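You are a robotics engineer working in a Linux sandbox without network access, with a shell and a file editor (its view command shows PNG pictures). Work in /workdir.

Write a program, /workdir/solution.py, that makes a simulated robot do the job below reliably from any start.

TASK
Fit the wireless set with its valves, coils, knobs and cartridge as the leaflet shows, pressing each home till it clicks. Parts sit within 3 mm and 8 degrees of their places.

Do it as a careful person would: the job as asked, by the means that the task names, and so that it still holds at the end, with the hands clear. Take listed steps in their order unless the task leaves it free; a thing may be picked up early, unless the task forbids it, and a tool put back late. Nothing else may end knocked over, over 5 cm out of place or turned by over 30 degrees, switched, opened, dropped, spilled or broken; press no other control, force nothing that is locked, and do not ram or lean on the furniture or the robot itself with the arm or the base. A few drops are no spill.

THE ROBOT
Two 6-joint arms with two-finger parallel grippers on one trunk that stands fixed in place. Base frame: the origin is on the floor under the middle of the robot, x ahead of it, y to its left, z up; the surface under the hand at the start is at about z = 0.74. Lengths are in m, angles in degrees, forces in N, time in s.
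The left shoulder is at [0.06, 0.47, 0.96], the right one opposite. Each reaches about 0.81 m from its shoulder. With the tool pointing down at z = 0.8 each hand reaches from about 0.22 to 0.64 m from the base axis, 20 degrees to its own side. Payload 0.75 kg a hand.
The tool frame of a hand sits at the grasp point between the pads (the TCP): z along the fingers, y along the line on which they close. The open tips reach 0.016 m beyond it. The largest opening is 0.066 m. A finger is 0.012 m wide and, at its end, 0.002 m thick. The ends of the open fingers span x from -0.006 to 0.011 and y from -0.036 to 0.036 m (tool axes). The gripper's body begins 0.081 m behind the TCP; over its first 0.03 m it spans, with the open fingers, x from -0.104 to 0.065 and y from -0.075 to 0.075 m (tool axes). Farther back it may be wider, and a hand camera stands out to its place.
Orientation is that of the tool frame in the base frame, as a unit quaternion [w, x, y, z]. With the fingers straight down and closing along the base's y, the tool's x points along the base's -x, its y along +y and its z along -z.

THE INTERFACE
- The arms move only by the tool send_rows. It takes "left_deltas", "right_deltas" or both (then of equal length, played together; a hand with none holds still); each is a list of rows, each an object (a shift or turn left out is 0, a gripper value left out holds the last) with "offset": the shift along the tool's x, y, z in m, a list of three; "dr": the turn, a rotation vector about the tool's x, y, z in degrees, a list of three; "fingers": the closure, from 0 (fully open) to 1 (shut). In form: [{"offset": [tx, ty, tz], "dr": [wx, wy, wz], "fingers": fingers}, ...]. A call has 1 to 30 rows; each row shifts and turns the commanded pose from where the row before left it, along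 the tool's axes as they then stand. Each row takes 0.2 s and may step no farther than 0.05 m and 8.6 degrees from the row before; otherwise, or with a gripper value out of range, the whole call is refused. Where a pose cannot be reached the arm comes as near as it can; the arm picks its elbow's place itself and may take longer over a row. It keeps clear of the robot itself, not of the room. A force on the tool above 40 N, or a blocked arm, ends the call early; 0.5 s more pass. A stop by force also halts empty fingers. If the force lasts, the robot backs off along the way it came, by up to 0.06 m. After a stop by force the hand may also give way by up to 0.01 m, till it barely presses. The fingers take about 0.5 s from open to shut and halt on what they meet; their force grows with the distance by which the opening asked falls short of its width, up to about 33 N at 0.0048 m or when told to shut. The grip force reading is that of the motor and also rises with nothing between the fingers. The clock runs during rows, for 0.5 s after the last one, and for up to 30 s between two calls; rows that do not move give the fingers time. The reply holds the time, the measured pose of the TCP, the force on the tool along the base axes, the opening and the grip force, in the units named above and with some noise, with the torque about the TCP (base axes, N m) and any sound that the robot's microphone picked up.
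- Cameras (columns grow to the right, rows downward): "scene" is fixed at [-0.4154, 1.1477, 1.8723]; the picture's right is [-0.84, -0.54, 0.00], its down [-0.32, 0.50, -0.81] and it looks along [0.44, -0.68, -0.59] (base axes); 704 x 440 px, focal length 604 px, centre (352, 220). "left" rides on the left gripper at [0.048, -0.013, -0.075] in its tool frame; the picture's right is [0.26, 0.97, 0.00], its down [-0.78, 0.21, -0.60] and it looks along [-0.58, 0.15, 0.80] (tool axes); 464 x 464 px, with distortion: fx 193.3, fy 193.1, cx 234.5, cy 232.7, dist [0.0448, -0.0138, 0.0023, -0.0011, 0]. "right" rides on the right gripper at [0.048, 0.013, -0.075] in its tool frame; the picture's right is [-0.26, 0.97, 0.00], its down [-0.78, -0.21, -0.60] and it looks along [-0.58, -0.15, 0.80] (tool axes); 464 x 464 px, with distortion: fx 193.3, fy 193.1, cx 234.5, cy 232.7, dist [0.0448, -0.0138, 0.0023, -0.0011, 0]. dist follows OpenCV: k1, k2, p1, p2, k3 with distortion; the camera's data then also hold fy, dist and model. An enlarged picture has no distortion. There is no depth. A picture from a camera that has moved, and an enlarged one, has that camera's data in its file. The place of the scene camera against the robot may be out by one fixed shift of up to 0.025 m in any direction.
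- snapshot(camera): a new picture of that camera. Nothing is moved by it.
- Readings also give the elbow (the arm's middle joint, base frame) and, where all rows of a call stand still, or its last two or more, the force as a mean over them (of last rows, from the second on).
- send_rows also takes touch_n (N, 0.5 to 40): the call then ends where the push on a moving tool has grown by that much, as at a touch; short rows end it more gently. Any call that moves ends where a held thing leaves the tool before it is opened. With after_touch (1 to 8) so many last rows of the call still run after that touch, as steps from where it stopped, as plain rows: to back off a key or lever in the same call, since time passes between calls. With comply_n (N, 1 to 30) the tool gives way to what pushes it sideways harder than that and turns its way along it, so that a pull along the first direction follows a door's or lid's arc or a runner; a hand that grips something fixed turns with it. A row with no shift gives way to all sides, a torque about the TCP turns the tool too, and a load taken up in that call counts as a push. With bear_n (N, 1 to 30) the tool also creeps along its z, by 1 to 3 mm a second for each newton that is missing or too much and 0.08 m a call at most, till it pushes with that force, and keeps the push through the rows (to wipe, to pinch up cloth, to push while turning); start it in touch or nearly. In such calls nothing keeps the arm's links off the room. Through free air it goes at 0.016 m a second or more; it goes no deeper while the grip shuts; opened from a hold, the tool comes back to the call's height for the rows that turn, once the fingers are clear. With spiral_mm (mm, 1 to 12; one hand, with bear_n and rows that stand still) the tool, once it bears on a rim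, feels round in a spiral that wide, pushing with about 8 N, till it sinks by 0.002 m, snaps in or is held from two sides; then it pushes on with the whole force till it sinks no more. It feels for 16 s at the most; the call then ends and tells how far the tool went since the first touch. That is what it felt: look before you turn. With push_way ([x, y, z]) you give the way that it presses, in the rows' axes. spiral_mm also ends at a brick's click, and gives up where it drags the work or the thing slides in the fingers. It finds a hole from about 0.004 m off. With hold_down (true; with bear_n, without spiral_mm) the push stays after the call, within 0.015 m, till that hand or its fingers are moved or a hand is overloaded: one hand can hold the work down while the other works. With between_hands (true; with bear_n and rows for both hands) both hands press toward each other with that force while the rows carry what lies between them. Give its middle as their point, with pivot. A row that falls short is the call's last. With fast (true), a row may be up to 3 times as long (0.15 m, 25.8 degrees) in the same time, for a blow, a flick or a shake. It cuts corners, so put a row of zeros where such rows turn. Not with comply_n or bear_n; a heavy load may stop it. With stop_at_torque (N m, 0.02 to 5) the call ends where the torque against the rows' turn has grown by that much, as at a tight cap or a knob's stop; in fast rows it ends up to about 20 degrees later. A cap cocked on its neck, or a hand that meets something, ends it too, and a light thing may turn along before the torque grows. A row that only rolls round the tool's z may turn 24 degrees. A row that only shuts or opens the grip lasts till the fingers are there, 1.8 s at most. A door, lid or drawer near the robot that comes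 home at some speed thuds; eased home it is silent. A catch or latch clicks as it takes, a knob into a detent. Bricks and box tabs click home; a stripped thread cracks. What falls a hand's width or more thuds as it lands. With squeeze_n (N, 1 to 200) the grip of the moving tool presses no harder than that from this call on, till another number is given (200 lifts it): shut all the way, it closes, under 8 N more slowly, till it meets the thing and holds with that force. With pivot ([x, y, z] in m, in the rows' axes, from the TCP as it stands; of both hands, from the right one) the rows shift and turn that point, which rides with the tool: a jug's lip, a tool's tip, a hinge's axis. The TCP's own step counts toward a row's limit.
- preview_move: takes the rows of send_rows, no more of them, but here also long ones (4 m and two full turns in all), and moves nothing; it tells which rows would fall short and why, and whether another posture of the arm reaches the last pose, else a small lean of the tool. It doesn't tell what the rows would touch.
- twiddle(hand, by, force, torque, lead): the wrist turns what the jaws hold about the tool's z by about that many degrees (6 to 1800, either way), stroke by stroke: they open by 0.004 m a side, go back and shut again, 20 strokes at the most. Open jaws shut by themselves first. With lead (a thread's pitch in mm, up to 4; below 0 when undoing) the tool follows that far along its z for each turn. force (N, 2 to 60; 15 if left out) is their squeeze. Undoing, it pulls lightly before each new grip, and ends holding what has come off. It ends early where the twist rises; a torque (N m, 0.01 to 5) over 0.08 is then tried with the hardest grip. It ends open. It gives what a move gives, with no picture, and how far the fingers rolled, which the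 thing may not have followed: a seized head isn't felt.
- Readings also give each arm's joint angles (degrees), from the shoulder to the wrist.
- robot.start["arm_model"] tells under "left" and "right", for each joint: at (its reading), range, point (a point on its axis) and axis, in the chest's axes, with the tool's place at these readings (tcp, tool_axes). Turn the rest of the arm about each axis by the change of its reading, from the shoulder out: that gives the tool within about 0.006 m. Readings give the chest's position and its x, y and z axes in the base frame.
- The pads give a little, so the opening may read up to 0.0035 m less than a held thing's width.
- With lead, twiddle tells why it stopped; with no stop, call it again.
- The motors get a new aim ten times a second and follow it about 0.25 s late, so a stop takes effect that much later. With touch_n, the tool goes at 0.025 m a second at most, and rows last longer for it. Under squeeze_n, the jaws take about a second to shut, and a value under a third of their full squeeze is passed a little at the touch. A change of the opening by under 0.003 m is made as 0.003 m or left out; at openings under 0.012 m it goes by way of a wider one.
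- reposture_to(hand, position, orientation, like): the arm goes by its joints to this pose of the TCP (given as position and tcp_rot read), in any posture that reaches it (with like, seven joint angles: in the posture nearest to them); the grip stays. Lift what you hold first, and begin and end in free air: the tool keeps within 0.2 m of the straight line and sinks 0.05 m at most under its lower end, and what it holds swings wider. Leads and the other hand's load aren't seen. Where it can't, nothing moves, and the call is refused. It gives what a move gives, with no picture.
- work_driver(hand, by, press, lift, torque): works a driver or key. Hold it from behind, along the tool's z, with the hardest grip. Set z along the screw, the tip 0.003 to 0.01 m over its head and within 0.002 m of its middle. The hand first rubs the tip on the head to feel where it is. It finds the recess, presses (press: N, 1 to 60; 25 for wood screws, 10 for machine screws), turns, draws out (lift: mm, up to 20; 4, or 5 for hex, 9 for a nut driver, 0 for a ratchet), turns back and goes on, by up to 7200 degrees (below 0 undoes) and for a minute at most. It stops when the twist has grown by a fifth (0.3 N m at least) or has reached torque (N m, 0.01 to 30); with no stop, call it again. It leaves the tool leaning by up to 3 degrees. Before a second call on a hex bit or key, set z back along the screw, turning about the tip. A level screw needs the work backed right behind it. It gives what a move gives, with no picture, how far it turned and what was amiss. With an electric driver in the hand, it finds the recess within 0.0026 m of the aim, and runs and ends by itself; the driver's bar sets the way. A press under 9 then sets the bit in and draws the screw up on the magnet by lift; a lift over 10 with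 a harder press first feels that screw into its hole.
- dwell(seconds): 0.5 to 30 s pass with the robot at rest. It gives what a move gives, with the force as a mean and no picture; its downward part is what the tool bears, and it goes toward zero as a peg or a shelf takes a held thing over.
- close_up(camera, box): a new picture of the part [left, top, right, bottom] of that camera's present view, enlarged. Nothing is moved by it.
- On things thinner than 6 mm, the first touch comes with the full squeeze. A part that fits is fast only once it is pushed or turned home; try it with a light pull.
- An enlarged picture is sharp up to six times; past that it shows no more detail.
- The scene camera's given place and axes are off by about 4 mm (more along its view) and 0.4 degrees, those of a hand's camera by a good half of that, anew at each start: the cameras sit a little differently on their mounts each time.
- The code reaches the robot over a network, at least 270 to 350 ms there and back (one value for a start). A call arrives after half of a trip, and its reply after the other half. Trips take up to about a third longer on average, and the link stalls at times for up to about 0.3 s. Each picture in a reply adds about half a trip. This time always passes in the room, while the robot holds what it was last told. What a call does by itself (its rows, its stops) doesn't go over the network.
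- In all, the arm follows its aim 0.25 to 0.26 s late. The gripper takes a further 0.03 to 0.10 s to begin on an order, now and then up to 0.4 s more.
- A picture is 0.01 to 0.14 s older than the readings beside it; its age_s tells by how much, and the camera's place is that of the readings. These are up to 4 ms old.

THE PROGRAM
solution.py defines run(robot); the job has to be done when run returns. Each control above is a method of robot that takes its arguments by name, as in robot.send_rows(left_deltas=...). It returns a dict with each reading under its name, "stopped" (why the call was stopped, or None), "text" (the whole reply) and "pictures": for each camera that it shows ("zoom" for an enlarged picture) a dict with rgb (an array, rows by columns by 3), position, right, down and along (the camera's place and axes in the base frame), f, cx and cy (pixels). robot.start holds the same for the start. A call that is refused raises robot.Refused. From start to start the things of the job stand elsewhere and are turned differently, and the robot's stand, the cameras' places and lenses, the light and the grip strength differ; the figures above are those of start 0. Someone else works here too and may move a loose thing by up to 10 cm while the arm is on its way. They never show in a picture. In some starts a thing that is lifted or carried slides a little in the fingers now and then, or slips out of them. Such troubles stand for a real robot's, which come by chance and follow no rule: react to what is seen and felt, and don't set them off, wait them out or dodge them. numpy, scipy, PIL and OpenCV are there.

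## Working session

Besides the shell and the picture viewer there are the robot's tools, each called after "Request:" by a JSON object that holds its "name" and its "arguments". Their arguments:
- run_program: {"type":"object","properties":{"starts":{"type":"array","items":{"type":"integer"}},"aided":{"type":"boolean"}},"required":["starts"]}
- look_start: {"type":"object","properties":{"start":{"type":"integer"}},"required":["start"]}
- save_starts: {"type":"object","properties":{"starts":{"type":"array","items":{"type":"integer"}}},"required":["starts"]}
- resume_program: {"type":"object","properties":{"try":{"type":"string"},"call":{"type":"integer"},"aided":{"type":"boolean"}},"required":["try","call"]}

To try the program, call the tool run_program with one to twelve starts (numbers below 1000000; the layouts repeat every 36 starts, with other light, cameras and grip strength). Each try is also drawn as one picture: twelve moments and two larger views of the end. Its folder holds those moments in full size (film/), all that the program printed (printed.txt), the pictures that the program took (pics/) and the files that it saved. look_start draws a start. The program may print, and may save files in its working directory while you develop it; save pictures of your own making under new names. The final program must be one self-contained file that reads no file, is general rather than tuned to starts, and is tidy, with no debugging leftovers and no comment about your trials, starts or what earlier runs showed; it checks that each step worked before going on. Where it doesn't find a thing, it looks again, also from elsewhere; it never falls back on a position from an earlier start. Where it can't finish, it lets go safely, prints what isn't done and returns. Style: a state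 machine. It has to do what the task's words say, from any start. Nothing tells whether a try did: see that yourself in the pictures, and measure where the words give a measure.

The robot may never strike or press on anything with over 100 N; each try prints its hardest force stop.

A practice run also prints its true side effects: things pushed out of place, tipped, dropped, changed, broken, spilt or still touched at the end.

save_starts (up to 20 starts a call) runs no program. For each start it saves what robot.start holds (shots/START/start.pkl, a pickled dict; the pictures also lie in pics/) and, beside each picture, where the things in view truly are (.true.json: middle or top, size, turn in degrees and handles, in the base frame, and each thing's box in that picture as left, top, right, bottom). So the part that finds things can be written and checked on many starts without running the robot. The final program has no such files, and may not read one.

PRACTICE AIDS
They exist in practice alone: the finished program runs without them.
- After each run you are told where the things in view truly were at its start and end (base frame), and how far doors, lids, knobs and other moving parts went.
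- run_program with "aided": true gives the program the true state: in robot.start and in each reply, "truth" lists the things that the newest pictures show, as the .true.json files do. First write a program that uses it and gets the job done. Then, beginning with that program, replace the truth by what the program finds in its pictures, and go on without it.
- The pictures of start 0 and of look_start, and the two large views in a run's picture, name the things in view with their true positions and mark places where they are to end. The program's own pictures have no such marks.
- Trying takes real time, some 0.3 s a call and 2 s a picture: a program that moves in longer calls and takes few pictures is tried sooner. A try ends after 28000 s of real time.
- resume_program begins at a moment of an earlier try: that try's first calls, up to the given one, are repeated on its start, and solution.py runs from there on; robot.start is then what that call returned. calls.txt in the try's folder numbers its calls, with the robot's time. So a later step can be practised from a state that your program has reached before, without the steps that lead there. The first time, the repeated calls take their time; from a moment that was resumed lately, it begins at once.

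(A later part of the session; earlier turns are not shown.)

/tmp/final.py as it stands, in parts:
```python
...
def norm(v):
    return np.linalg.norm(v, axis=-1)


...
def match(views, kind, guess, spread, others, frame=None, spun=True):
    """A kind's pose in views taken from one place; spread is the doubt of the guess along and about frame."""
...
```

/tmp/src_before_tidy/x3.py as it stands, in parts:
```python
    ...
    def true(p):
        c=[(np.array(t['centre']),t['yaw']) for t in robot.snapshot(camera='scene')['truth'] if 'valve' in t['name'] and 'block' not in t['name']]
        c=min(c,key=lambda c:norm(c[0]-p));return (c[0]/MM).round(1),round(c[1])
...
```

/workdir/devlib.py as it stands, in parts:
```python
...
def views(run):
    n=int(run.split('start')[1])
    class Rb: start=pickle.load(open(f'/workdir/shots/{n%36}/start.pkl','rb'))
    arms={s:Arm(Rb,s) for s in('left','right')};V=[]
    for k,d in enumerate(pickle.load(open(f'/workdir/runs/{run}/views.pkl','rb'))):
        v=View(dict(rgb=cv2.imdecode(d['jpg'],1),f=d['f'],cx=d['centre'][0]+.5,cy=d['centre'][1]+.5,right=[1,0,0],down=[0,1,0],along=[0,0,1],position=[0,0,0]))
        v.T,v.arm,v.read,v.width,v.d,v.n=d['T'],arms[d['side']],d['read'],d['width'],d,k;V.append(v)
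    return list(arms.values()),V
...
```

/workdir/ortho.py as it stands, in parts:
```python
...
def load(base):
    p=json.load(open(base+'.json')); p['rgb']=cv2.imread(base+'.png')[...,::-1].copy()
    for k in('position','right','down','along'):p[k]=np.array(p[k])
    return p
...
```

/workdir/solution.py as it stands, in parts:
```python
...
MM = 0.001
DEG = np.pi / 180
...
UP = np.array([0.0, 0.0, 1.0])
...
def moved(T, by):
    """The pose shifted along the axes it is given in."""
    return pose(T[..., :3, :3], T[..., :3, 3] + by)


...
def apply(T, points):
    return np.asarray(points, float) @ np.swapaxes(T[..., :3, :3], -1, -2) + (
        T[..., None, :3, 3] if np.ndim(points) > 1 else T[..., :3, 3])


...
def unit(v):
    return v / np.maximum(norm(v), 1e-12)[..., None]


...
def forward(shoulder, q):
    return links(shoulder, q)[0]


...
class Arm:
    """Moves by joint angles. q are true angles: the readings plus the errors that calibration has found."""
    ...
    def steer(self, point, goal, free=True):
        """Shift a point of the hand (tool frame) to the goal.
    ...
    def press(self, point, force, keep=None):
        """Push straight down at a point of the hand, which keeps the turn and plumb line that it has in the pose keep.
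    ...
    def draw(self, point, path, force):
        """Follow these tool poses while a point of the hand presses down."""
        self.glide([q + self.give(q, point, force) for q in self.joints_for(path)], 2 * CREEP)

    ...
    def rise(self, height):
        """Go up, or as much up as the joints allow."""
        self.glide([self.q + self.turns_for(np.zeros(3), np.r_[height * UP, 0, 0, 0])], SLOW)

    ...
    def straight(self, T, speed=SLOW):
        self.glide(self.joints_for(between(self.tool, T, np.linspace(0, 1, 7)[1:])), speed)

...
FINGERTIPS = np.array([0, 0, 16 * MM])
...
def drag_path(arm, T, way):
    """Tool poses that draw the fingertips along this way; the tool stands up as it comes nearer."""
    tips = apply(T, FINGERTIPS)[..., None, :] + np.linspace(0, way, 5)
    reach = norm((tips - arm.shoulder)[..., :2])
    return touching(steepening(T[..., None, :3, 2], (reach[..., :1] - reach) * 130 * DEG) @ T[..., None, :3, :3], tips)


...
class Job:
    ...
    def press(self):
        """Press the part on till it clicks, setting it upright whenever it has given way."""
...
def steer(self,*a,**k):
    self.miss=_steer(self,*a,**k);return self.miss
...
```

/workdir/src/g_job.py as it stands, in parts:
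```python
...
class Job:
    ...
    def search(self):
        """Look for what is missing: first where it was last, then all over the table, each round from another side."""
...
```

```bash
cd /workdir && cat src/f_plan.py
```

```text
# ---------------------------------------------------------------- planning

# Balls that cover the hand: x, y, z and radius in mm, and the side with whose finger the ball moves.
FINGER_BALLS = [(a * x, b * y, z, r, b) for a in (-1, 1) for b in (-1, 1)
                for x, y, z, r in [(4, 1, 14, 2), (5, 2, 9, 3), (6, 3, 3, 4), (8, 6, -10, 6),
                                   (13, 8, -25, 8), (18, 13, -45, 12), (18, 15, -65, 14)]]
BODY_BALLS = ([(x, y, -93, 13, 0) for x in (-10, 10) for y in (-64, -35, 0, 35, 64)]
              + [(x, y, z, 14, 0) for x, z in ((-64, -122), (-92, -118), (-98, -130), (-72, -138)) for y in (-13, 13)]
              + [(54, y, -83, 16, 0) for y in (-10, 10)]
              + [(-6, 0, -125, 32, 0), (0, 0, -160, 38, 0), (0, 0, -200, 38, 0)])
HAND_BALLS = np.array(FINGER_BALLS + BODY_BALLS, float) * (MM, MM, MM, MM, 0.5)
STAND = [slab((-800, 185), (-1000, 1000), (500, 847))] + [drum(90, (500, 1020), (60, y)) for y in (-470, 470)]
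PARKED = np.array([0, -20, 95, 0, 100, 0]) * DEG
FINGERTIPS = np.array([0, 0, 16 * MM])
HOVER = 55 * MM
TRANSFER_COST, DRAG_COST = 2.0, 2.5


class Room:
    """The things and walls that the arm has to keep clear of."""

    def __init__(self, bodies, bounds):
        self.bounds = bounds
        self.solids = [(inverse(T @ where), half, radius) for kind, T in bodies for where, half, radius in kind.bulk]
        self.solids += [(inverse(where), half, radius) for where, half, radius in STAND]

    def gaps(self, points):
        """Distances from points to the nearest thing or wall, up to 0.1 m."""
        flat = points.reshape(-1, 3)
        gap = np.minimum(np.minimum(self.bounds[1] - flat[:, 0], flat[:, 1] - self.bounds[2]), 0.1)
        for back, half, radius in self.solids:
            over = np.abs(apply(back, flat)) - half
            near = np.flatnonzero(np.maximum(np.maximum(over[:, 0], over[:, 1]), over[:, 2]) < 0.1 + radius)
            over = over[near]
            side = norm(np.maximum(over[:, :2], 0)) + np.minimum(over[:, :2].max(1), 0) - radius
            over = np.stack([side, over[:, 2]], 1)
            gap[near] = np.minimum(gap[near], norm(np.maximum(over, 0)) + np.minimum(over.max(1), 0))
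        return gap.reshape(points.shape[:-1])

    def clearance(self, arm, q, width, load=np.zeros((0, 4))):
        """The least gap round the arm at each set of joint angles; the fingertips may come near what is below."""
        T, elbow, wrist, _ = links(arm.shoulder, q)
        balls = np.vstack([HAND_BALLS[:, :4], load])
        points = np.concatenate([apply(T, balls[:, :3]), np.linspace(wrist, elbow, 5, axis=1)[:, 1:]], 1)
        points[:, :len(HAND_BALLS)] += HAND_BALLS[:, 4:] * (T[:, :3, 1] * np.reshape(width, (-1, 1)))[:, None]
        radii = np.r_[balls[:, 3], 0.035, 0.035, 0.04, 0.05]
        points[..., 2] += 5 * MM * (radii < 5 * MM)
        return (np.minimum(self.gaps(points), points[..., 2] - TABLE_Z + 1 * MM) - radii).min(1)

    def cost(self, arm, grips, width, way, lengths):
        """What speaks against reaching each of these tool poses along its way; infinite where it cannot be done."""
        q = solve(arm.shoulder, moved(grips[..., None, :, :], way[..., None, :] * np.array(lengths)[:, None]))
        margin = joint_margin(q - arm.errors[:6]).min(-1)
        usable = ((margin > 0) & (grips[..., 2, 2] < -0.15)
                  & (np.nan_to_num(np.abs(np.diff(q, axis=-2))).max((-1, -2)) < 40 * DEG))
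        widths = np.repeat(np.broadcast_to(np.minimum(width, OPEN), usable.shape)[usable], len(lengths))
        lots = zip(batches(q[usable].reshape(-1, 6), 1500), batches(widths, 1500))
        gap = np.concatenate([self.clearance(arm, *lot) for lot in lots]).reshape(-1, len(lengths)).min(1)
        cost = np.full(usable.shape, np.inf)
        cost[usable] = (np.where(gap > -6 * MM, np.clip(1 - gap / (9 * MM), 0, None) ** 2 * 4, np.inf)
                        + np.clip(1 - margin[usable] / (15 * DEG), 0, None) ** 2)
        for T in arm.mishaps:
            cost += (norm(grips[..., :3, 3] - T[:3, 3]) < 0.08) & (likeness_of_turns(grips, T) > np.cos(18 * DEG))
        return cost

    def route(self, arm, goal, width, load=np.zeros((0, 4))):
        """Joint angles by which the arm gets to the goal, lifted on the way as far as is needed."""
        lifts = np.array([(0, a, b, 0, 0, 0) for a, b in ((0, 0), (-8, 5), (-16, 10), (-28, 20), (-45, 35))]) * DEG
        paths = np.array([(arm.q, arm.q + a, goal + b, goal) for a in lifts for b in lifts])
        paths[:, 1:3, 1:3] = np.clip(paths[:, 1:3, 1:3], (-55 * DEG, 0), (np.pi, Q_HIGH[2]))
        q = np.concatenate([np.linspace(paths[:, k], paths[:, k + 1], count, axis=1)
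                            for k, count in enumerate((5, 24, 5))], 1)
        gap = self.clearance(arm, q.reshape(-1, 6), width, load).reshape(q.shape[:2])
        steps = np.abs(np.diff(q, axis=1)).max(-1)
        risk = np.sum(np.clip(1 - gap[:, 1:] / (45 * MM), 0, None) ** 3 * (steps + 0.01), 1)
        return paths[np.argmin(100 * risk + steps.sum(1))][1:]


def way_up(grips):
    """The way that leads up from a grip without either finger crossing what is between them."""
    return unit(UP - grips[..., 2, 1:2] * grips[..., :3, 1])


def pick_costs(room, arm, kind, T):
    """For each grip, the cost of taking a part at this pose so, and the opening to come with."""
    grips, widths = T @ kind.grips, kind.widths
    way = way_up(grips)
    roomy, tight = (room.cost(arm, grips, widths + 2 * slack, way, (0, 12 * MM, 30 * MM, HOVER))
                    for slack in (9 * MM, 4 * MM))
    cost = np.minimum(roomy, tight + 1) + 3 * grips[..., 2, 1] ** 2
    for side in (-1, 1):
        tips = apply(kind.grips, FINGERTIPS) + side * (widths[:, None] / 2 + 4 * MM) * kind.grips[..., :3, 1]
        above = tips + HOVER * way @ T[:3, :3]
        cost[kind.shape.first_hit(above.reshape(-1, 3), tips.reshape(-1, 3))[0].reshape(cost.shape) < 1] = np.inf
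    return cost, np.minimum(widths + 2 * np.where(roomy <= tight + 1, 9 * MM, 4 * MM), OPEN)


def spot_costs(room, arm, grips, width):
    """The cost of taking or leaving a part with these tool poses."""
    return room.cost(arm, grips, width + 20 * MM, way_up(grips), (0, HOVER)) + 3 * grips[..., 2, 1] ** 2


def steepening(ways, angles):
    """Turns that tip these directions towards straight down, by these angles at most."""
    angles = np.clip(angles, 0, np.arccos(np.clip(-ways[..., 2], -1, 1)))
    vectors = unit(np.cross(ways, -UP)) * angles[..., None]
    return Rotation.from_rotvec(vectors.reshape(-1, 3)).as_matrix().reshape(angles.shape + (3, 3))


def touching(R, point):
    """Tool poses with these turns and the fingertips at this point."""
    return pose(R, point - R @ FINGERTIPS)


def drag_path(arm, T, way):
    """Tool poses that draw the fingertips along this way; the tool stands up as it comes nearer."""
    tips = apply(T, FINGERTIPS)[..., None, :] + np.linspace(0, way, 5)
    reach = norm((tips - arm.shoulder)[..., :2])
    return touching(steepening(T[..., None, :3, 2], (reach[..., :1] - reach) * 130 * DEG) @ T[..., None, :3, :3], tips)


def releases(room, arm, kind, spots, grip, width):
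    """Tool poses that leave a part on these spots, aslant where the tool would lean too far, and their costs."""
    way = (spots @ grip)[:, :3, 2]
    slant = np.clip(np.arccos(np.clip(-way[:, 2], -1, 1)) - 55 * DEG, 0, None)
    goals = moved(kind.resting(steepening(way, slant) @ spots[:, :3, :3]), apply(spots, kind.middle) * (1, 1, 0)) @ grip
    tight = np.clip(1 - room.gaps(apply(spots, kind.balls[:, :3])).min(1) / 0.05, 0, None)
    return goals, spot_costs(room, arm, goals, width) + (slant / (30 * DEG)) ** 2 + 3 * tight ** 2


def seat_costs(room, arm, grips, width, place):
    """The cost of pressing with these tool poses: the shoulder needs room to push, the camera a clear sight."""
    cost = room.cost(arm, grips, width + 12 * MM, UP, (0, 20 * MM, HOVER))
    usable = np.isfinite(cost)
    shoulder = solve(arm.shoulder, grips[usable])[:, 1] - arm.errors[1]
    eyes = (grips[usable] @ arm.mount)[:, None, None, :3, 3] + box((0,), (0,), (0.015, 0.05))[:, None]
    lines = np.linspace(eyes, place[:3, 3] + box((-0.012, 0.012), (-0.012, 0.012), (0.005,)), 12)[1:-1]
    blocked = (room.gaps(lines) < 0).any(0).mean((1, 2))
    cost[usable] += np.clip((shoulder - 59 * DEG) / (4 * DEG), 0, None) ** 2 + 4 * blocked
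    return cost


class Move:
    """One part to be taken by one arm, either to its seat or to a spot from which it can be taken better."""

    def __init__(self, cost, thing, arm, index, opening, seat, spot=None):
        self.cost, self.thing, self.arm, self.opening, self.seat, self.spot = cost, thing, arm, opening, seat, spot
        self.grip, self.width = thing.kind.grips[index], thing.kind.widths[index[1]]
        self.tries, self.setbacks, self.rethought = 0, 0, 0
        self.bias, self.drift = np.zeros(3), np.zeros(3)
        self.radio, self.entered = None, False


class Drag:
    """A part to be drawn along the table by the fingertips, from the tool pose goal and by the shift way."""

    def __init__(self, cost, thing, arm, goal, way):
        self.cost, self.thing, self.arm, self.way = cost, thing, arm, way
        self.touch = moved(goal, -thing.middle)


class Planner:
    """Chooses the next move of a step so that all its parts can still be fitted."""

    def __init__(self, scene, arms, things, seats):
        self.scene, self.arms, self.things, self.seats = scene, arms, things, seats
        self.picks, self.seatings = {thing: self.picking(thing, scene.room(without=thing)) for thing in things}, {}
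        self.late_picks = {thing: self.picking(thing, scene.room(without=things, filled=seats))
                           for thing in things if len(things) > 1}

    def picking(self, thing, room):
        """For each arm, the costs and openings of all grips."""
        return np.array([pick_costs(room, arm, thing.kind, thing.T) for arm in self.arms])

    def seating(self, seat, filled=frozenset()):
        """For each arm and grip, the cost at this seat once the filled ones are taken."""
        if (seat, filled) not in self.seatings:
            room = self.scene.room(without=self.things, filled=filled)
            kind, place = seat.kind, self.scene.place_of(seat)
            costs, fit = np.full((len(self.arms), 1, len(kind.costs)), np.inf), np.isfinite(kind.costs)
            costs[:, 0, fit] = [seat_costs(room, arm, place @ kind.grips[:, fit], kind.widths[fit], place).min(0)
                                for arm in self.arms]
            self.seatings[seat, filled] = costs + kind.costs
        return self.seatings[seat, filled]

    def sequence(self, things, filled=frozenset()):
        """The least cost of fitting these things, and the first thing and seat of that order."""
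        options = [(0.0 if not things or len(filled) == len(self.seats) else 1e4, None, None)]
        for thing in things:
            for seat in self.seats:
                if seat.kind is thing.kind and seat not in filled:
                    pick = (self.late_picks if filled else self.picks)[thing][:, 0]
                    cost = (self.seating(seat, filled) + np.minimum(pick, pick.min() + TRANSFER_COST)).min()
                    rest = self.sequence([t for t in things if t is not thing], filled | {seat})[0]
                    options.append((min(cost, 30) * (1 - 0.02 * len(things)) + rest, thing, seat))
        return min(options, key=lambda option: option[0])

    def next_move(self, begun=None):
        """The best move; grips like that of a move already begun are preferred."""
        _, thing, seat = self.sequence(self.things)
        pick, opening = self.picks[thing][:, 0], self.picks[thing][:, 1]
        if begun:
            turn = likeness_of_turns(thing.T @ thing.kind.grips, begun.arm.tool)
            change = np.array([np.where(arm is begun.arm, np.minimum(1 - turn, 0.1) * 8, 1) for arm in self.arms])
            pick += change * (1 + 3 * begun.rethought)
        total = pick + self.seating(seat)
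        best = np.unravel_index(total.argmin(), total.shape)
        moves = [Move(total[best], thing, self.arms[best[0]], best[1:], opening[best], seat)]
        if total[best] > pick.min() + self.seating(seat).min() + TRANSFER_COST:
            moves += self.transfers(thing, seat)
        if pick.min() > DRAG_COST and not begun:
            moves += self.drags(thing, TRANSFER_COST + self.seating(seat).min())
        move = min(moves, key=lambda move: move.cost)
        move.rethought = begun.rethought + 1 if begun else 0
        return move

    def onward(self, room, kind, spots, seat):
        """The cost of getting a part from each of these spots to its seat, if need be by way of one more spot."""
        onward = np.full(len(spots), np.inf)
        for arm, costs in zip(self.arms, self.seating(seat)[:, 0]):
            for g in np.r_[np.argsort(costs)[:5], some(np.flatnonzero(np.isinf(kind.costs)), 12)]:
                grips = spots[:, None] @ kind.grips[:, g]
                top = grips[np.arange(len(spots)), np.argmin(grips[..., 2, 2] + np.abs(grips[..., 2, 1]), 1)]
                askew = pose(turns(2, (-8, 8))[:, None] @ top[:, :3, :3], top[:, :3, 3])
                rest = min(costs[g], costs.min() + TRANSFER_COST + 1)
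                onward = np.minimum(onward, rest + spot_costs(room, arm, askew, kind.widths[g]).max(0))
        return onward

    def transfers(self, thing, seat):
        """Moves that lay the thing down where it can be taken better."""
        kind, room = thing.kind, self.scene.room(without=thing)
        spots = self.scene.free_spots(room, kind)
        onward, moves = self.onward(room, kind, spots, seat), []
        spots, onward = spots[onward < 20], onward[onward < 20]
        for arm, (pick, opening) in zip(self.arms, self.picks[thing]) if len(spots) else ():
            costs = pick.min(0)
            for g in np.union1d(np.argsort(costs)[:12], some(np.flatnonzero(costs < costs.min() + 1), 24)):
                best = pick[:, g].argmin(), g
                if np.isfinite(costs[g]):
                    grip = kind.grips[best]
                    turned = spots @ kind.symmetry[np.argmin((spots[0] @ kind.symmetry @ grip)[:, 2, 2].round(2))]
                    total = (TRANSFER_COST + costs[g] + onward + 0.5 * norm(spots[:, :3, 3] - thing.T[:3, 3])
                             + releases(room, arm, kind, turned, grip, kind.widths[g])[1])
                    moves.append(Move(total.min(), thing, arm, best, opening[best], seat, turned[total.argmin()]))
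        return moves

    @staticmethod
    def touches(room, arm, point):
        """The best tool poses with the fingertips at this point, or short of it if need be, and by how much."""
        nudges = combined(*(turns(axis, (-6, -2, 2, 6)) for axis in range(3)))
        every = combined(pointing((0, 15, 27, 35, 42, 47, 52)), all_round(24))
        for short in np.array([0, 4, 8, 12, 16]) * MM:
            tip = point + short * unit(arm.shoulder - point)
            coarse = every[np.argsort(room.cost(arm, touching(every, tip), 0, UP, (0, 20 * MM, HOVER)))[:30]]
            R = np.vstack([coarse, combined(coarse, nudges)])
            costs = room.cost(arm, touching(R, tip), 0, UP, (0, 20 * MM, HOVER))
            if costs.min() < 3 + short / (2 * MM):
                break
        return touching(np.vstack([coarse, R[np.argsort(costs)[:20]]]), tip), short

    def drags(self, thing, onward):
        """Moves that draw the thing to where the fingers can get round it.

        What rolls is touched on its back slope and needs twice the stroke.
        """
        room, kind, moves = self.scene.room(without=thing), thing.kind, []
        outline = apply(thing.T, kind.shape.corners[::5])
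        point, height, _, rolls = kind.handle
        tip, axis = apply(thing.T, point) + height * UP, unit(thing.T[:3, kind.axis] * (1, 1, 0))
        if outline[:, 2].max() > tip[2] + 12 * MM:
            return []
        starts = [self.touches(room, arm, tip) for arm in self.arms]
        lengths = np.array([0.024 if rolls else 0.035, 0.07, 0.11, 0.17])
        for way in (all_round(18)[:, None, 0] * lengths[:, None]).reshape(-1, 3):
            gaps = room.gaps(outline + np.linspace(0, way, 9)[:, None]).min(1)
            clear = gaps.min() >= min(gaps[0], 6 * MM) - 1 * MM and gaps[-1] >= 8 * MM
            if not clear or not self.scene.on_table(outline + way, 0.02):
                continue
            after = min(pick_costs(room, arm, kind, moved(thing.T, way))[0].min() for arm in self.arms)
            rolling = (way - axis * (axis @ way)) * rolls
            behind = -0.72 * height * rolling / norm(way)
            behind[2] = np.sqrt(height ** 2 - behind @ behind) - height
            for arm, (goals, short) in zip(self.arms, starts):
                goals = moved(goals, behind)
                costs = room.cost(arm, drag_path(arm, goals, way + rolling), 0, UP, (0, 20 * MM)).max(1)
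                effort = DRAG_COST + (short / (5 * MM)) ** 2 + 8 * norm(way) + 40 * norm(way - 0.6 * rolling) * rolls
                total = effort + costs.min() + after + onward
                moves.append(Drag(total, thing, arm, goals[costs.argmin()], way + rolling))
        return moves


def cheapest(arms, goals, costs_for):
    """The arm and the one of these tool poses that cost least."""
    costs = np.array([costs_for(arm) for arm in arms])
    which, index = np.unravel_index(costs.argmin(), costs.shape)
    return (arms[which], goals[index]) if np.isfinite(costs.min()) else (None, None)


def pointing(leans):
    """Turns of the tool that lean by these angles, all round."""
    return combined(turns(2, range(0, 360, 15)), [leaning(lean) for lean in leans])


def lookout(scene, arms, point, variant):
    """An arm and tool pose from which the camera sees a point; the variants look from different sides."""
    R, room = pointing((0, 15, 30, 45)), scene.room()
    goals = np.concatenate([pose(R, point - distance * R[:, :, 2]) for distance in (0.15, 0.2, 0.26)])
    wish = unit(rot(2, 2.1 * variant)[0] * 0.5 * (variant > 0) - UP)
    costs = norm(goals[:, :3, 2] - wish) + norm(goals[:, :3, 3] - point)
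    return cheapest(arms, goals, lambda arm: costs + room.cost(arm, goals, OPEN, UP, (-0.07, 0, 0.02))
                    + 0.1 * np.nan_to_num(norm(solve(arm.shoulder, goals) - PARKED)))


def push_pose(scene, arms, seat):
    """An arm and tool pose whose fingertips rest on top of the part in this seat."""
    R, place, kind = pointing((0, 10, 20, 30, 40, 50, 60)), scene.place_of(seat), seat.kind
    goals, room = place @ touching(R, kind.top), scene.room(without=seat.thing)
    askew = 1 + R[:, 2, 2] + (2 * R[:, 0, 1] ** 2 if kind is CARTRIDGE else 0)
    arm, goal = cheapest(arms, goals, lambda arm: seat_costs(room, arm, goals, 0, place) + 3 * askew)
    if not arm:
        raise Trouble(f"no way to push the {kind.name}")
    return arm, goal


def lay_pose(scene, arm, thing, move):
    """The tool pose at which to let go of the held part."""
    room = scene.room(without=thing)
    spots = scene.free_spots(room, thing.kind) if move.spot is None else move.spot[None]
    spots = (spots[:, None] @ thing.kind.symmetry).reshape(-1, 4, 4)
    goals, costs = releases(room, arm, thing.kind, spots, inverse(thing.local), move.width)
    if not np.isfinite(costs).any():
        move.spot = None
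        raise Trouble(f"no place to put the {thing.kind.name}")
    return goals[np.argmin(costs + norm(goals[:, :3, 3] - thing.middle))]
```

```bash
cd /workdir && grep -n "handle" src/c_models.py; cat mv.py | head -30; python3 - <<'EOF'
import pickle,numpy as np,sys
sys.path.insert(0,'.')
exec(open('solution.py').read().split('# ---- development hooks')[0])
np.set_printoptions(precision=1,suppress=True,linewidth=170)
M=pickle.load(open('runs/043_start45/moves.pkl','rb'))
V=pickle.load(open('runs/043_start45/views.pkl','rb'))
err=V[120]['errors']
sh=np.array([0.06,0.47,0.96])
for m in M:
    if 248<m['t']<300 and m['side']=='left':
        T=forward(sh,m['read']+err[:6]);A=forward(sh,m['aim']+err[:6])
        print('%.1f'%m['t'],m['names'][1:3],apply(T,FINGERTIPS)/MM,T[:3,2]*100,T[:3,1]*100,m['read']/DEG,m['force'])
EOF
```

```text
167:    handle: (point, height of the fingertips over it, their push, whether it rolls) for drawing it along the table.
170:    def __init__(self, *basics, seats, travel, symmetry, steady, askew, tell, grips, balls, handle,
177:        self.balls, self.handle, self.mouth = np.array(balls, float) * MM, handle, mouth * MM
223:        grips=seating + across_ring + by_wall + by_plug + by_faces, handle=(ring * MM, 3.5 * MM, 2, False),
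266:    balls=[(x, 0, 0, 6) for x in (-18, 0, 18)], handle=(np.zeros(3), 5.5 * MM, 4, True))
282:    balls=[(*point[:2], 4, 7) for point in lathe([(22, 0)], sides=8)], handle=(11.5 * MM * UP, 11.5 * MM, 5, False))
298:    balls=[(0, 0, -3, 11), (0, 0, 12, 16), (0, 0, 50, 19), (0, 0, 73, 15)], handle=(53 * MM * UP, 19 * MM, 3, True))
from devlib import *
np.set_printoptions(precision=2)
M=pickle.load(open('runs/%s/moves.pkl'%sys.argv[1],'rb'));t0,n=float(sys.argv[2]),int(sys.argv[3])
for k,m in [(k,m) for k,m in enumerate(M) if m['t']>t0][:n]:
    x=[u for u in M[k+1:] if u['side']==m['side']][0]
    print('%.0f'%m['t'],m['side'][0],'/'.join(m['names'][1:3]),'read',m['read']/DEG,'aim-read',(x['aim']-m['read'])/DEG,'lead',x['lead'][:3]/DEG,m['force'].round())
265.6 ['glide', 'travel'] [601.7   6.4 809.4] [ 38.1 -63.5 -67.2] [ 20.5 -65.1  73.1] [-35.5  58.1  54.  -38.8  28.1 154.5] [-9.3  6.2  3.5]
266.7 ['glide', 'travel'] [602.    6.2 809.8] [ 38.1 -63.5 -67.2] [ 20.5 -65.   73.2] [-35.5  58.1  53.9 -38.8  28.1 154.5] [-9.6  6.1  3.4]
268.1 ['drag', 'run'] [602.    6.1 809.7] [ 38.2 -63.5 -67.1] [ 20.5 -65.   73.2] [-35.5  58.2  53.9 -38.8  28.1 154.5] [-9.8  6.4  3.4]
270.4 ['drag', 'run'] [602.2   5.9 809.6] [ 38.2 -63.6 -67.1] [ 20.4 -65.   73.2] [-35.5  58.2  53.8 -38.8  28.1 154.5] [-10.1   6.7   3.1]
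271.8 ['steer', 'steer'] [605.5   3.6 786.6] [ 38.2 -63.4 -67.3] [ 20.8 -65.   73.1] [-35.6  61.8  51.2 -39.7  27.4 155.4] [-9.6  5.5  3.3]
273.3 ['steer', 'steer'] [605.3   3.3 773.2] [ 39.  -64.  -66.3] [ 20.1 -64.3  73.9] [-35.6  63.1  51.8 -43.3  25.3 159.3] [ 3.4 -1.4  2. ]
274.7 ['steer', 'steer'] [604.    3.4 768.1] [ 39.2 -64.  -66.1] [ 19.8 -64.3  74. ] [-35.7  63.4  52.4 -44.6  24.5 160.8] [ 2.3 -1.9  2.6]
276.0 ['steer', 'steer'] [603.5   3.2 762.8] [ 38.9 -63.7 -66.6] [ 19.8 -64.8  73.5] [-35.7  64.1  51.8 -44.1  24.6 160.5] [-10.2   7.1   4.7]
280.7 ['glide', 'draw'] [582.8  73.4 745.2] [ 32.  -55.6 -76.7] [ 24.8 -73.2  63.5] [-31.5  56.1  67.6 -43.4  26.5 165.3] [ 9.5 -5.7 -5.4]
283.2 ['glide', 'rise'] [582.   75.1 799. ] [ 32.2 -55.  -77. ] [ 24.9 -73.6  63. ] [-31.5  49.6  69.  -36.4  30.4 157.6] [ 8.4 -4.7 -4.8]
289.9 ['glide', 'park'] [ 320.   472.9 1133. ] [ 10.7  -0.8 -99.4] [  0.1 100.   -0.8] [  1.  -20.7  94.   -0.3 100.5   4.4] [5.6 0.1 4.5]
```

```bash
cd /workdir && sed -n 268,283p src/c_models.py; python3 - <<'EOF'
import glob,re,numpy as np
np.set_printoptions(precision=0,suppress=True,linewidth=170)
num=lambda s:np.array([float(x) for x in s.split()])
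for f in sorted(glob.glob('runs/0[2-4]*/trace.txt')):
    L=open(f).read().splitlines();n=0
    mv=[(i,l) for i,l in enumerate(L) if l.startswith('MOVE')]
    for k,(i,l) in enumerate(mv):
        if 'drag' in l:
            m=re.match(r'MOVE (.*) (left|right) (\S+) \[(.*?)\] drag \[(.*?)\]',l)
            if not m: continue
            nx=[x for _,x in mv[k+1:] if x.startswith('MOVE '+m[1])]
            p=num(m[4]);q=num(re.search(r'\[(.*?)\]',nx[0])[1]) if nx else p*np.nan
            h=[x.strip() for x in L[i:i+9] if 'on handle' in x]
            n+=1
            if n<5 or np.linalg.norm(q-p)>10: print(f[5:16],m[1],m[2],m[3],p,'way',num(m[5])[:2],'got',(q-p)[:2],h[0][9:] if h else '')
EOF
```

```text
KNOB = Part(
    "knob", knob_shape(), count=2,
    bulk=[drum(28, (0, 4)), drum(15.5, (0, 23))],
    probes=[("grey white", np.vstack([lathe([(r, 4)], sides=r // 2) for r in (10, 20)])),
            ("wood pine", lathe([(37, 2)], sides=14))],
    headings=[0],
    seats=[(*at, 69) for at in SPINDLES], travel=14,
    symmetry=all_round(24), spins=pose(turns(2, range(-14, 15, 2))), marks=slice(2, 38),
    steady=np.vstack([tilted([0, 180], 1), tilted([124], 24)]), askew=tilted([20, 45, 80, 155], 12),
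    tell=((0, 0, 8), 10, "grey"),
    grips=[(leaning(lean), (0, 0, 14 + min(abs(lean), 20) / 9), 9, 30.5, ((lean - 10) / 35) ** 2)
           for lean in range(-20, 51, 10)]
    + [(leaning(lean), (0, 0, 17), 11, 30.5, np.inf) for lean in range(-45, 56, 10)]
    + [(leaning(side * lean), (0, 0, 2), 9, 56, np.inf) for lean in range(70, 151, 20) for side in (-1, 1)],
    balls=[(*point[:2], 4, 7) for point in lathe([(22, 0)], sides=8)], handle=(11.5 * MM * UP, 11.5 * MM, 5, False))

033_start7/ valve right 4.8 [ 580. -408.  757.] way [35. -0.] got [4. 2.]  [2.6 0.6 4.4] [2.4 1.1 5.5]
033_start7/ valve right 4.8 [ 584. -405.  759.] way [27. 22.] got [-7. -1.]  [ 1.4 -1.5  5.2] [-7.9 -2.8  7.9]
033_start7/ valve right 4.9 [ 577. -406.  755.] way [35. -0.] got [11. -4.]  [ 0.5 -1.3  2.1] [-8.1 -1.4  3.2]
033_start7/ valve right 4.8 [ 589. -410.  756.] way [35. -0.] got [-2.  5.]  [0.7 0.8 2.4] [1.6 1.5 4.1]
033_start9/ knob left 5.5 [591.  15. 750.] way [12. 69.] got [ 16. -11.] 
033_start9/ knob left 5.8 [606.   5. 751.] way [-12.  69.] got [-17.  64.]  [1.  0.3 1.1] [-6.3  4.9  2. ]
033_start9/ valve right 5.2 [ 587. -164.  755.] way [ 12. -69.] got [10. 25.] 
035_start2/ green coil left 6.1 [618. -20. 748.] way [-66.  24.] got [  6. -14.]  [-0.6  0.7 -0.6] [-5.   8.1  5.1]
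035_start2/ green coil left 8.0 [624. -34. 746.] way [-66.  24.] got [-12. -10.] 
035_start2/ green coil left 6.7 [611. -44. 745.] way [-54.  45.] got [-8. 58.]  [ 1.8  0.9 -0.2] [-7.6  9.3  4.1]
035_start5/ valve right 4.8 [ 414. -383.  755.] way [-18. -30.] got [ -4. -26.]  [-0.7 -0.3  0.3] [-4.8 -3.9  3.9]
035_start8/ green coil left 9.8 [592.   8. 749.] way [ 30. 167.] got [-2.  4.]  [1.5 0.5 2. ] [12.6 -6.1 -0.4]
035_start8/ green coil left 6.9 [590.  12. 749.] way [ 30. 167.] got [-5. -5.]  [ 0.3 -1.7  1.8] [ 6.4 -4.4  6.6]
035_start8/ green coil left 9.1 [585.   8. 750.] way [ 19. 108.] got [-0. -6.]  [ 0.4 -1.7  1.9] [-11.1   6.1   5.7]
035_start8/ green coil right 11.7 [585.   1. 749.] way [  19. -108.] got [ 1. -0.]  [1.5 3.  7.9] [-14.7 -10.    8. ]
035_start8/ green coil left 6.4 [570.  -0. 750.] way [ 19. 108.] got [ 1. 10.]  [ 3.1 -0.3  6.9] [ 2.5 -0.9  4.6]
036_start24 valve right 6.2 [ 664. -368.  755.] way [ 18. -30.] got [-8. -6.]  [-0.5 -0.4 -0.2] [-9.7 -3.4  2.2]
036_start24 valve right 5.2 [ 656. -374.  758.] way [ 27. -22.] got [4. 2.]  [0.8 1.7 2. ] [-7.6  1.6  4.5]
036_start24 valve right 5.2 [ 660. -372.  757.] way [ 27. -22.] got [-5. -3.]  [-0.3 -1.4 -0.4] [-9.  -0.6  2.9]
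036_start24 valve right 5.1 [ 655. -375.  758.] way [ 33. -12.] got [13.  0.]  [0.1 0.2 0.4] [-8.   0.9  3.5]
036_start8/ green coil left 10.6 [592.   9. 749.] way [12. 69.] got [13. 55.]  [2.5 0.7 5.3] [10.9 -5.2  4.2]
038_start2/ green coil left 6.8 [614. -16. 748.] way [-66.  24.] got [-65.  25.]  [ 2.1 -4.1  9.6] [1.2 0.6 8.1]
038_start5/ valve right 5.1 [ 415. -385.  756.] way [-47.   4.] got [ -10. -146.]  [ 0.8  0.4 -0.5] [-7.5  0.   2.6]
038_start9/ knob left 5.5 [606.   3. 751.] way [-12.  69.] got [-15.   9.]  [ 0.  -0.1  0.1] [-10.    5.8   4.3]
038_start9/ knob left 5.4 [604.   3. 751.] way [-12.  69.] got [-30.  64.]  [-0.2  0.6 -0.5] [-9.7  6.9  4.5]
038_start9/ valve right 10.1 [ 588. -164.  755.] way [  42. -129.] got [ 6. 26.] 
039_start21 knob left 5.6 [648.  37. 748.] way [-35.  61.] got [-5.  1.]  [1.1 1.2 1.4] [-9.4  8.2  4.1]
040_start27 valve right 5.1 [ 379. -365.  757.] way [-48.   0.] got [-29.   1.]  [ 1.5 -0.6  1.6] [-6.2 -2.   2.9]
040_start29 valve right 5.1 [ 579. -481.  755.] way [-48.  -3.] got [-48. 110.]  [ 5.  -0.9  3.5] [ 9.4 -0.6  5.6]
040_start32 knob left 5.7 [607.  58. 751.] way [ 19. 108.] got [ 13. 105.]  [ 0.6 -0.3  1.5] [-2.2  1.   3.3]
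040_start32 valve right 7.3 [ 598. -111.  754.] way [25. 11.] got [16. -4.]  [-1.8  0.3 -2. ] [-9.1 -4.6  2. ]
041_start27 valve right 5.1 [ 378. -363.  755.] way [-48.   2.] got [-15.   0.]  [-0.1 -0.3  0.2] [ 1.7 -0.9  2.8]
041_start38 green coil left 6.8 [621. -18. 752.] way [-66.  24.] got [-63.  27.]  [-0.5 -2.4  2.5] [-11.3   7.9   4.9]
041_start65 red coil left 5.3 [648. 220. 749.] way [27. 22.] got [19. 20.]  [-0.  -1.8  1.4] [-10.2   2.3   4.1]
042_start43 valve right 5.3 [ 580. -409.  758.] way [46. 14.] got [-268.   71.]  [-1.6  0.3 -0.4] [-9.9  0.1  2.9]
042_start44 green coil left 8.4 [587.   6. 749.] way [12. 69.] got [ 9. 61.]  [-0.1 -0.9  1.9] [ 2.8 -0.7  2.7]
043_start45 knob left 5.7 [604.  -0. 750.] way [-12.  69.] got [ 1. -0.]  [ 0.  -0.3  1.5] [-10.2   7.1   4.7]
043_start45 knob left 5.7 [605.  -1. 751.] way [-12.  69.] got [-1.  0.]  [ 0.4 -0.3  1.7] [-9.6  7.4  4.4]
043_start45 knob left 5.7 [604.  -0. 751.] way [-12.  69.] got [-0.  1.]  [ 0.6 -0.3  1.4] [-10.    6.    4.7]
043_start45 knob left 5.6 [604.   0. 751.] way [-12.  69.] got [ 0. -0.]  [ 1.2 -1.   5.6] [-6.7  5.1  6.8]
043_start45 knob right 7.2 [613. -19. 752.] way [ 12. -69.] got [  7. -65.]  [0.6 1.3 3. ] [-11.   -6.3   5.7]
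```

```bash
cd /workdir && awk 'NR>1' runs/043_start45/calls.txt | grep -nE " 26[5-9]\.| 27[0-9]\.| 28[0-3]\." | cut -c1-110 | head -14; head -3 runs/043_start45/calls.txt | cut -c1-200; sed -n 255,267p src/c_models.py >/dev/null; grep -n "def knob_shape" -A14 src/c_models.py
```

```text
190:191 265.6 s send_rows
191:192 266.7 s send_rows
192:193 268.1 s send_rows
193:194 268.5 s close_up
194:195 270.4 s send_rows
195:196 271.8 s send_rows
196:197 273.3 s send_rows
197:198 274.7 s send_rows
198:199 276.0 s send_rows
199:200 280.7 s send_rows
200:201 283.2 s send_rows
1 3.3 s send_rows
2 5.4 s send_rows
3 5.8 s close_up
54:def knob_shape():
55-    long, short = (decal([(r, w) for r in (inner, 26.6) for w in (-0.45, 0.45)], 4.25) for inner in (21.4, 22.5))
56-    ticks = [(short if k % 3 else long) @ rot(2, k * 10 * DEG).T for k in range(36)]
57-    return Shape([(lathe([(28, 0), (28, 4.25)], sides=36), BLACK, 1), (lathe([(15.3, 4.25), (15.3, 23)]), BLACK, 1)]
58-                 + [(tick, IVORY, 0.4) for tick in ticks])
59-
60-
61-def cartridge_shape():
62-    return Shape([(lathe([(5.37, -14.45), (5.37, 14.45)], axis=0), YELLOW, 1)]
63-                 + [(lathe([(5.87, 14.45 * side), (5.87, 22.8 * side)], axis=0), STEEL, 0.6) for side in (-1, 1)])
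64-
65-
66-def leaflet_shape():
67-    pictures = [[(s, y) for s in (25.5, 101.5) for y in (-57.5, -195)],
68-                [(56.5, 93.5), (105, 68.5), (75, -43), (62.5, -43.5), (23, -17.5)],
```

```bash
cd /workdir && cat show.py | head -20; ./show.py 2 043_start45:120,135 
```

```text
#!/usr/bin/env python3
# show.py cols run:n,n,n run:n ...   (raw views, or overlay where there is one with prefix o)
import sys,pickle,glob,cv2,numpy as np
ims=[];lab=[]
for a in sys.argv[2:]:
    run,ns=a.split(':');L=pickle.load(open(f'/workdir/runs/{run}/views.pkl','rb'))
    for n in ns.split(','):
        o=glob.glob(f'/workdir/runs/{run}/o{int(n):03d}_*.jpg')
        im=cv2.imread(o[0])[...,::-1] if o else cv2.imdecode(L[int(n)]['jpg'],1)
        ims.append(cv2.resize(np.ascontiguousarray(im),(400,400),interpolation=cv2.INTER_AREA));lab.append(run.split('_')[1][5:]+':'+n)
cols=int(sys.argv[1]);W=np.zeros((400*((len(ims)+cols-1)//cols),400*cols,3),'u1')
for k,i in enumerate(ims):
    cv2.putText(i,lab[k],(4,16),0,.55,(255,255,0),1,cv2.LINE_AA);W[400*(k//cols):400*(k//cols)+400,400*(k%cols):400*(k%cols)+400]=i
cv2.imwrite('/workdir/v/m.png',W[...,::-1])
```

View /workdir/v/m.png

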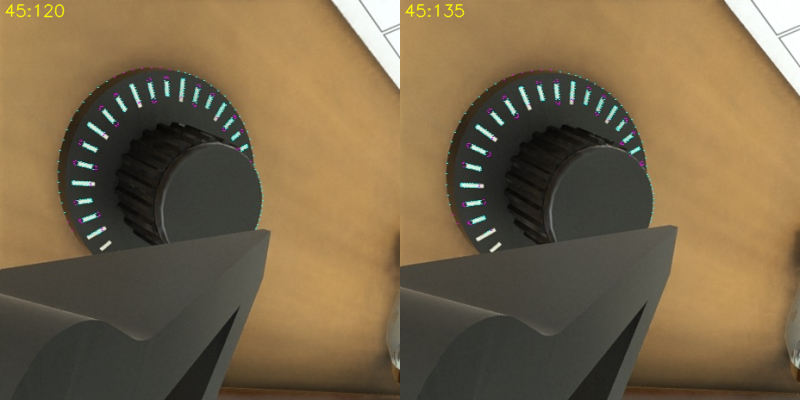

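```bash
cd /workdir && cat > src/x4.py <<'EOF'
def run(robot):
    arm=Arm(robot,'left');arm.errors=np.array(ERRORS)
    top=np.array([603.5,3.5,761.3])*MM;way=np.array([-12.2,68.9,0])*MM
    def truth():
        r=robot.snapshot(camera='left');return [np.array(t['middle'])*1000 for t in r['truth'] if 'knob' in t['name']] if isinstance(r['truth'],list) else r['truth']
    print(truth())
    home=arm.tool
    for force,pre,back in VARIANTS:
        arm.straight(moved(home,0.015*UP));arm.straight(home)
        for height in (25,12,5,0):
            arm.steer(FINGERTIPS,top-back*MM*unit(way)+height*MM*UP,free=height>4)
        print('force',force,pre,back,'miss',arm.miss/MM,arm.force)
        if pre: arm.press(FINGERTIPS,force);print(' pressed',apply(arm.tool,FINGERTIPS)/MM,arm.force)
        arm.draw(FINGERTIPS,drag_path(arm,arm.tool,way*0.15),force);print(' drawn',apply(arm.tool,FINGERTIPS)/MM,arm.force)
        before=truth();arm.rise(0.04);arm.straight(home);after=truth();print(' ->',before,after)
        k=min(after,key=lambda p:norm(p/1000-top));top[:2]=k[:2]/1000+[0,0.0025]
EOF
python3 - <<'EOF'
import pickle
V=pickle.load(open('/workdir/runs/043_start45/views.pkl','rb'))
s=open('/workdir/v/solution_043.py').read()
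s+='\nERRORS=%r\nVARIANTS=[(5,0,0),(5,1,0),(10,0,0),(10,1,0),(15,1,0),(2,1,0)]\n'%V[120]['errors'].tolist()+open('/workdir/src/x4.py').read()
open('/workdir/solution.py','w').write(s)
EOF
python3 -c "
import json;d=json.load(open('/workdir/start0/pics/000_left.true.json'));print(type(d),str(d)[:500])" 2>/dev/null || ls shots/0/pics
```

```text
000_left.json
000_left.png
000_left.true.json
000_right.json
000_right.png
000_right.true.json
000_scene.json
000_scene.png
000_scene.true.json
```

```bash
cd /workdir && head -c 600 shots/0/pics/000_left.true.json
```

```text
{"time_s": 0.0, "things": [{"name": "wireless set", "centre": [0.414, -0.041, 0.782], "size": [0.38, 0.21, 0.084], "yaw": -94.0, "tilt": 0, "foot_top_z": [0.74, 0.824], "box": [-10, 17, 287, 266]}, {"name": "radio valve", "centre": [0.676, -0.481, 0.758], "size": [0.038, 0.038, 0.1], "yaw": -41.0, "tilt": 86, "foot_top_z": [0.732, 0.783]}, {"name": "radio valve", "centre": [0.403, -0.458, 0.758], "size": [0.038, 0.038, 0.1], "yaw": -50.0, "tilt": 86, "foot_top_z": [0.732, 0.783]}, {"name": "radio valve", "centre": [0.462, -0.536, 0.758], "size": [0.038, 0.038, 0.1], "yaw": -84.0, "tilt": 86, "
```

```bash
cd /workdir && python3 - <<'EOF'
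s=open('solution.py').read()
s=s.replace("""return [np.array(t['middle'])*1000 for t in r['truth'] if 'knob' in t['name']] if isinstance(r['truth'],list) else r['truth']""","""T=r['truth'];T=T['things'] if isinstance(T,dict) else T;return [np.array(t['centre'])*1000 for t in T if 'knob' in t['name']]""")
open('solution.py','w').write(s)
EOF
```

```text
(no output)
```

Request:
{"name": "resume_program", "arguments": {"try": "043_start45", "call": 195, "aided": true}}

```text
start 45: the program ran to its end; ended at 385 s after 71 calls; force stops 0; side effects: wset knob is still touched; picture: runs/044_start45/film.png
truly, at the start (base frame, m): wireless set middle [0.44, -0.146, 0.782], turned -90.0 degrees; radio valve middle [0.635, -0.613, 0.758], turned -69.0 degrees; radio valve middle [0.604, -0.151, 0.758], turned -42.0 degrees; radio valve middle [0.386, -0.593, 0.758], turned 95.0 degrees; red coil middle [0.369, 0.278, 0.749], turned 77.0 degrees; green coil middle [0.29, 0.122, 0.749], turned -120.0 degrees; tuning knob middle [0.249, -0.107, 0.751], turned 55.0 degrees; tuning knob middle [0.604, 0.001, 0.751], turned 169.0 degrees; yellow cartridge middle [0.616, -0.249, 0.746], turned 142.0 degrees; coil block middle [0.495, 0.164, 0.752], turned -90.0 degrees; cartridge rest middle [0.38, -0.446, 0.746], turned -90.0 degrees; valve block middle [0.562, -0.491, 0.752], turned -85.0 degrees; leaflet middle [0.766, -0.144, 0.873], turned -91.0 degrees
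truly, at the end (base frame, m): wireless set middle [0.44, -0.146, 0.782], turned -90.0 degrees; radio valve middle [0.635, -0.613, 0.758], turned -69.0 degrees; radio valve middle [0.604, -0.151, 0.758], turned -42.0 degrees; radio valve middle [0.386, -0.593, 0.758], turned 95.0 degrees; red coil middle [0.369, 0.278, 0.749], turned 77.0 degrees; green coil middle [0.29, 0.122, 0.749], turned -120.0 degrees; tuning knob middle [0.249, -0.107, 0.751], turned 55.0 degrees; tuning knob middle [0.599, 0.008, 0.806], turned 169.0 degrees; yellow cartridge middle [0.395, -0.146, 0.816], turned -90.0 degrees; coil block middle [0.495, 0.164, 0.752], turned -90.0 degrees; leaflet middle [0.766, -0.144, 0.873], turned -91.0 degrees; cartridge rest middle [0.38, -0.446, 0.746], turned -90.0 degrees
[array([ 249., -107.,  751.]), array([604.,   1., 751.])]
force 5 0 0 miss [-0.1 -1.9  1.7] [-8.9  4.5  4.9]
 drawn [599.    7.6 762.6] [ 8.9 -7.9  0.9]
 -> [array([ 249., -107.,  751.]), array([604.,   1., 751.])] [array([ 249., -107.,  751.]), array([604.,   1., 751.])]
force 5 1 0 miss [-0.  -1.6  1.7] [-9.5  6.   5.9]
 pressed [604.6   1.5 762.5] [-0.4  1.2  7.8]
 drawn [601.2   7.2 762.9] [ 7.4 -5.7  1. ]
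 -> [array([ 249., -107.,  751.]), array([604.,   1., 751.])] [array([ 249., -107.,  751.]), array([604.,   1., 751.])]
force 10 0 0 miss [-1.1 -1.   1.8] [-9.1  5.6  5.2]
 drawn [598.    7.3 762.7] [ 8.9 -7.1  5.8]
 -> [array([ 249., -107.,  751.]), array([604.,   1., 751.])] [array([ 249., -107.,  751.]), array([604.,   1., 751.])]
force 10 1 0 miss [-0.3 -1.   1.9] [-9.4  6.1  5. ]
 pressed [604.    2.4 762.5] [ 1.7 -0.4 10.8]
 drawn [598.5   8.5 762.6] [ 7.3 -6.   4.3]
 -> [array([ 249., -107.,  751.]), array([604.,   1., 751.])] [array([ 249., -107.,  751.]), array([604.,   1., 751.])]
force 15 1 0 miss [ 1.3 -0.2  1.6] [-10.5   6.2   6.4]
 pressed [605.2   2.9 761.7] [ 0.8 -1.2 15.4]
 drawn [599.2   9.1 762. ] [ 9.4 -7.2  8.3]
 -> [array([ 249., -107.,  751.]), array([598.,   7., 751.])] [array([ 249., -107.,  751.]), array([596.,   7., 793.])]
force 2 1 0 miss [ 0.9 -0.9  2.1] [-7.9  5.4  5.3]
 pressed [596.7   8.2 763.3] [-2.5  1.3  3.3]
 drawn [592.   14.5 761.8] [ 8.7 -7.1 -3. ]
 -> [array([ 249., -107.,  751.]), array([591.,  13., 751.])] [array([ 249., -107.,  751.]), array([599.,   8., 806.])]
```

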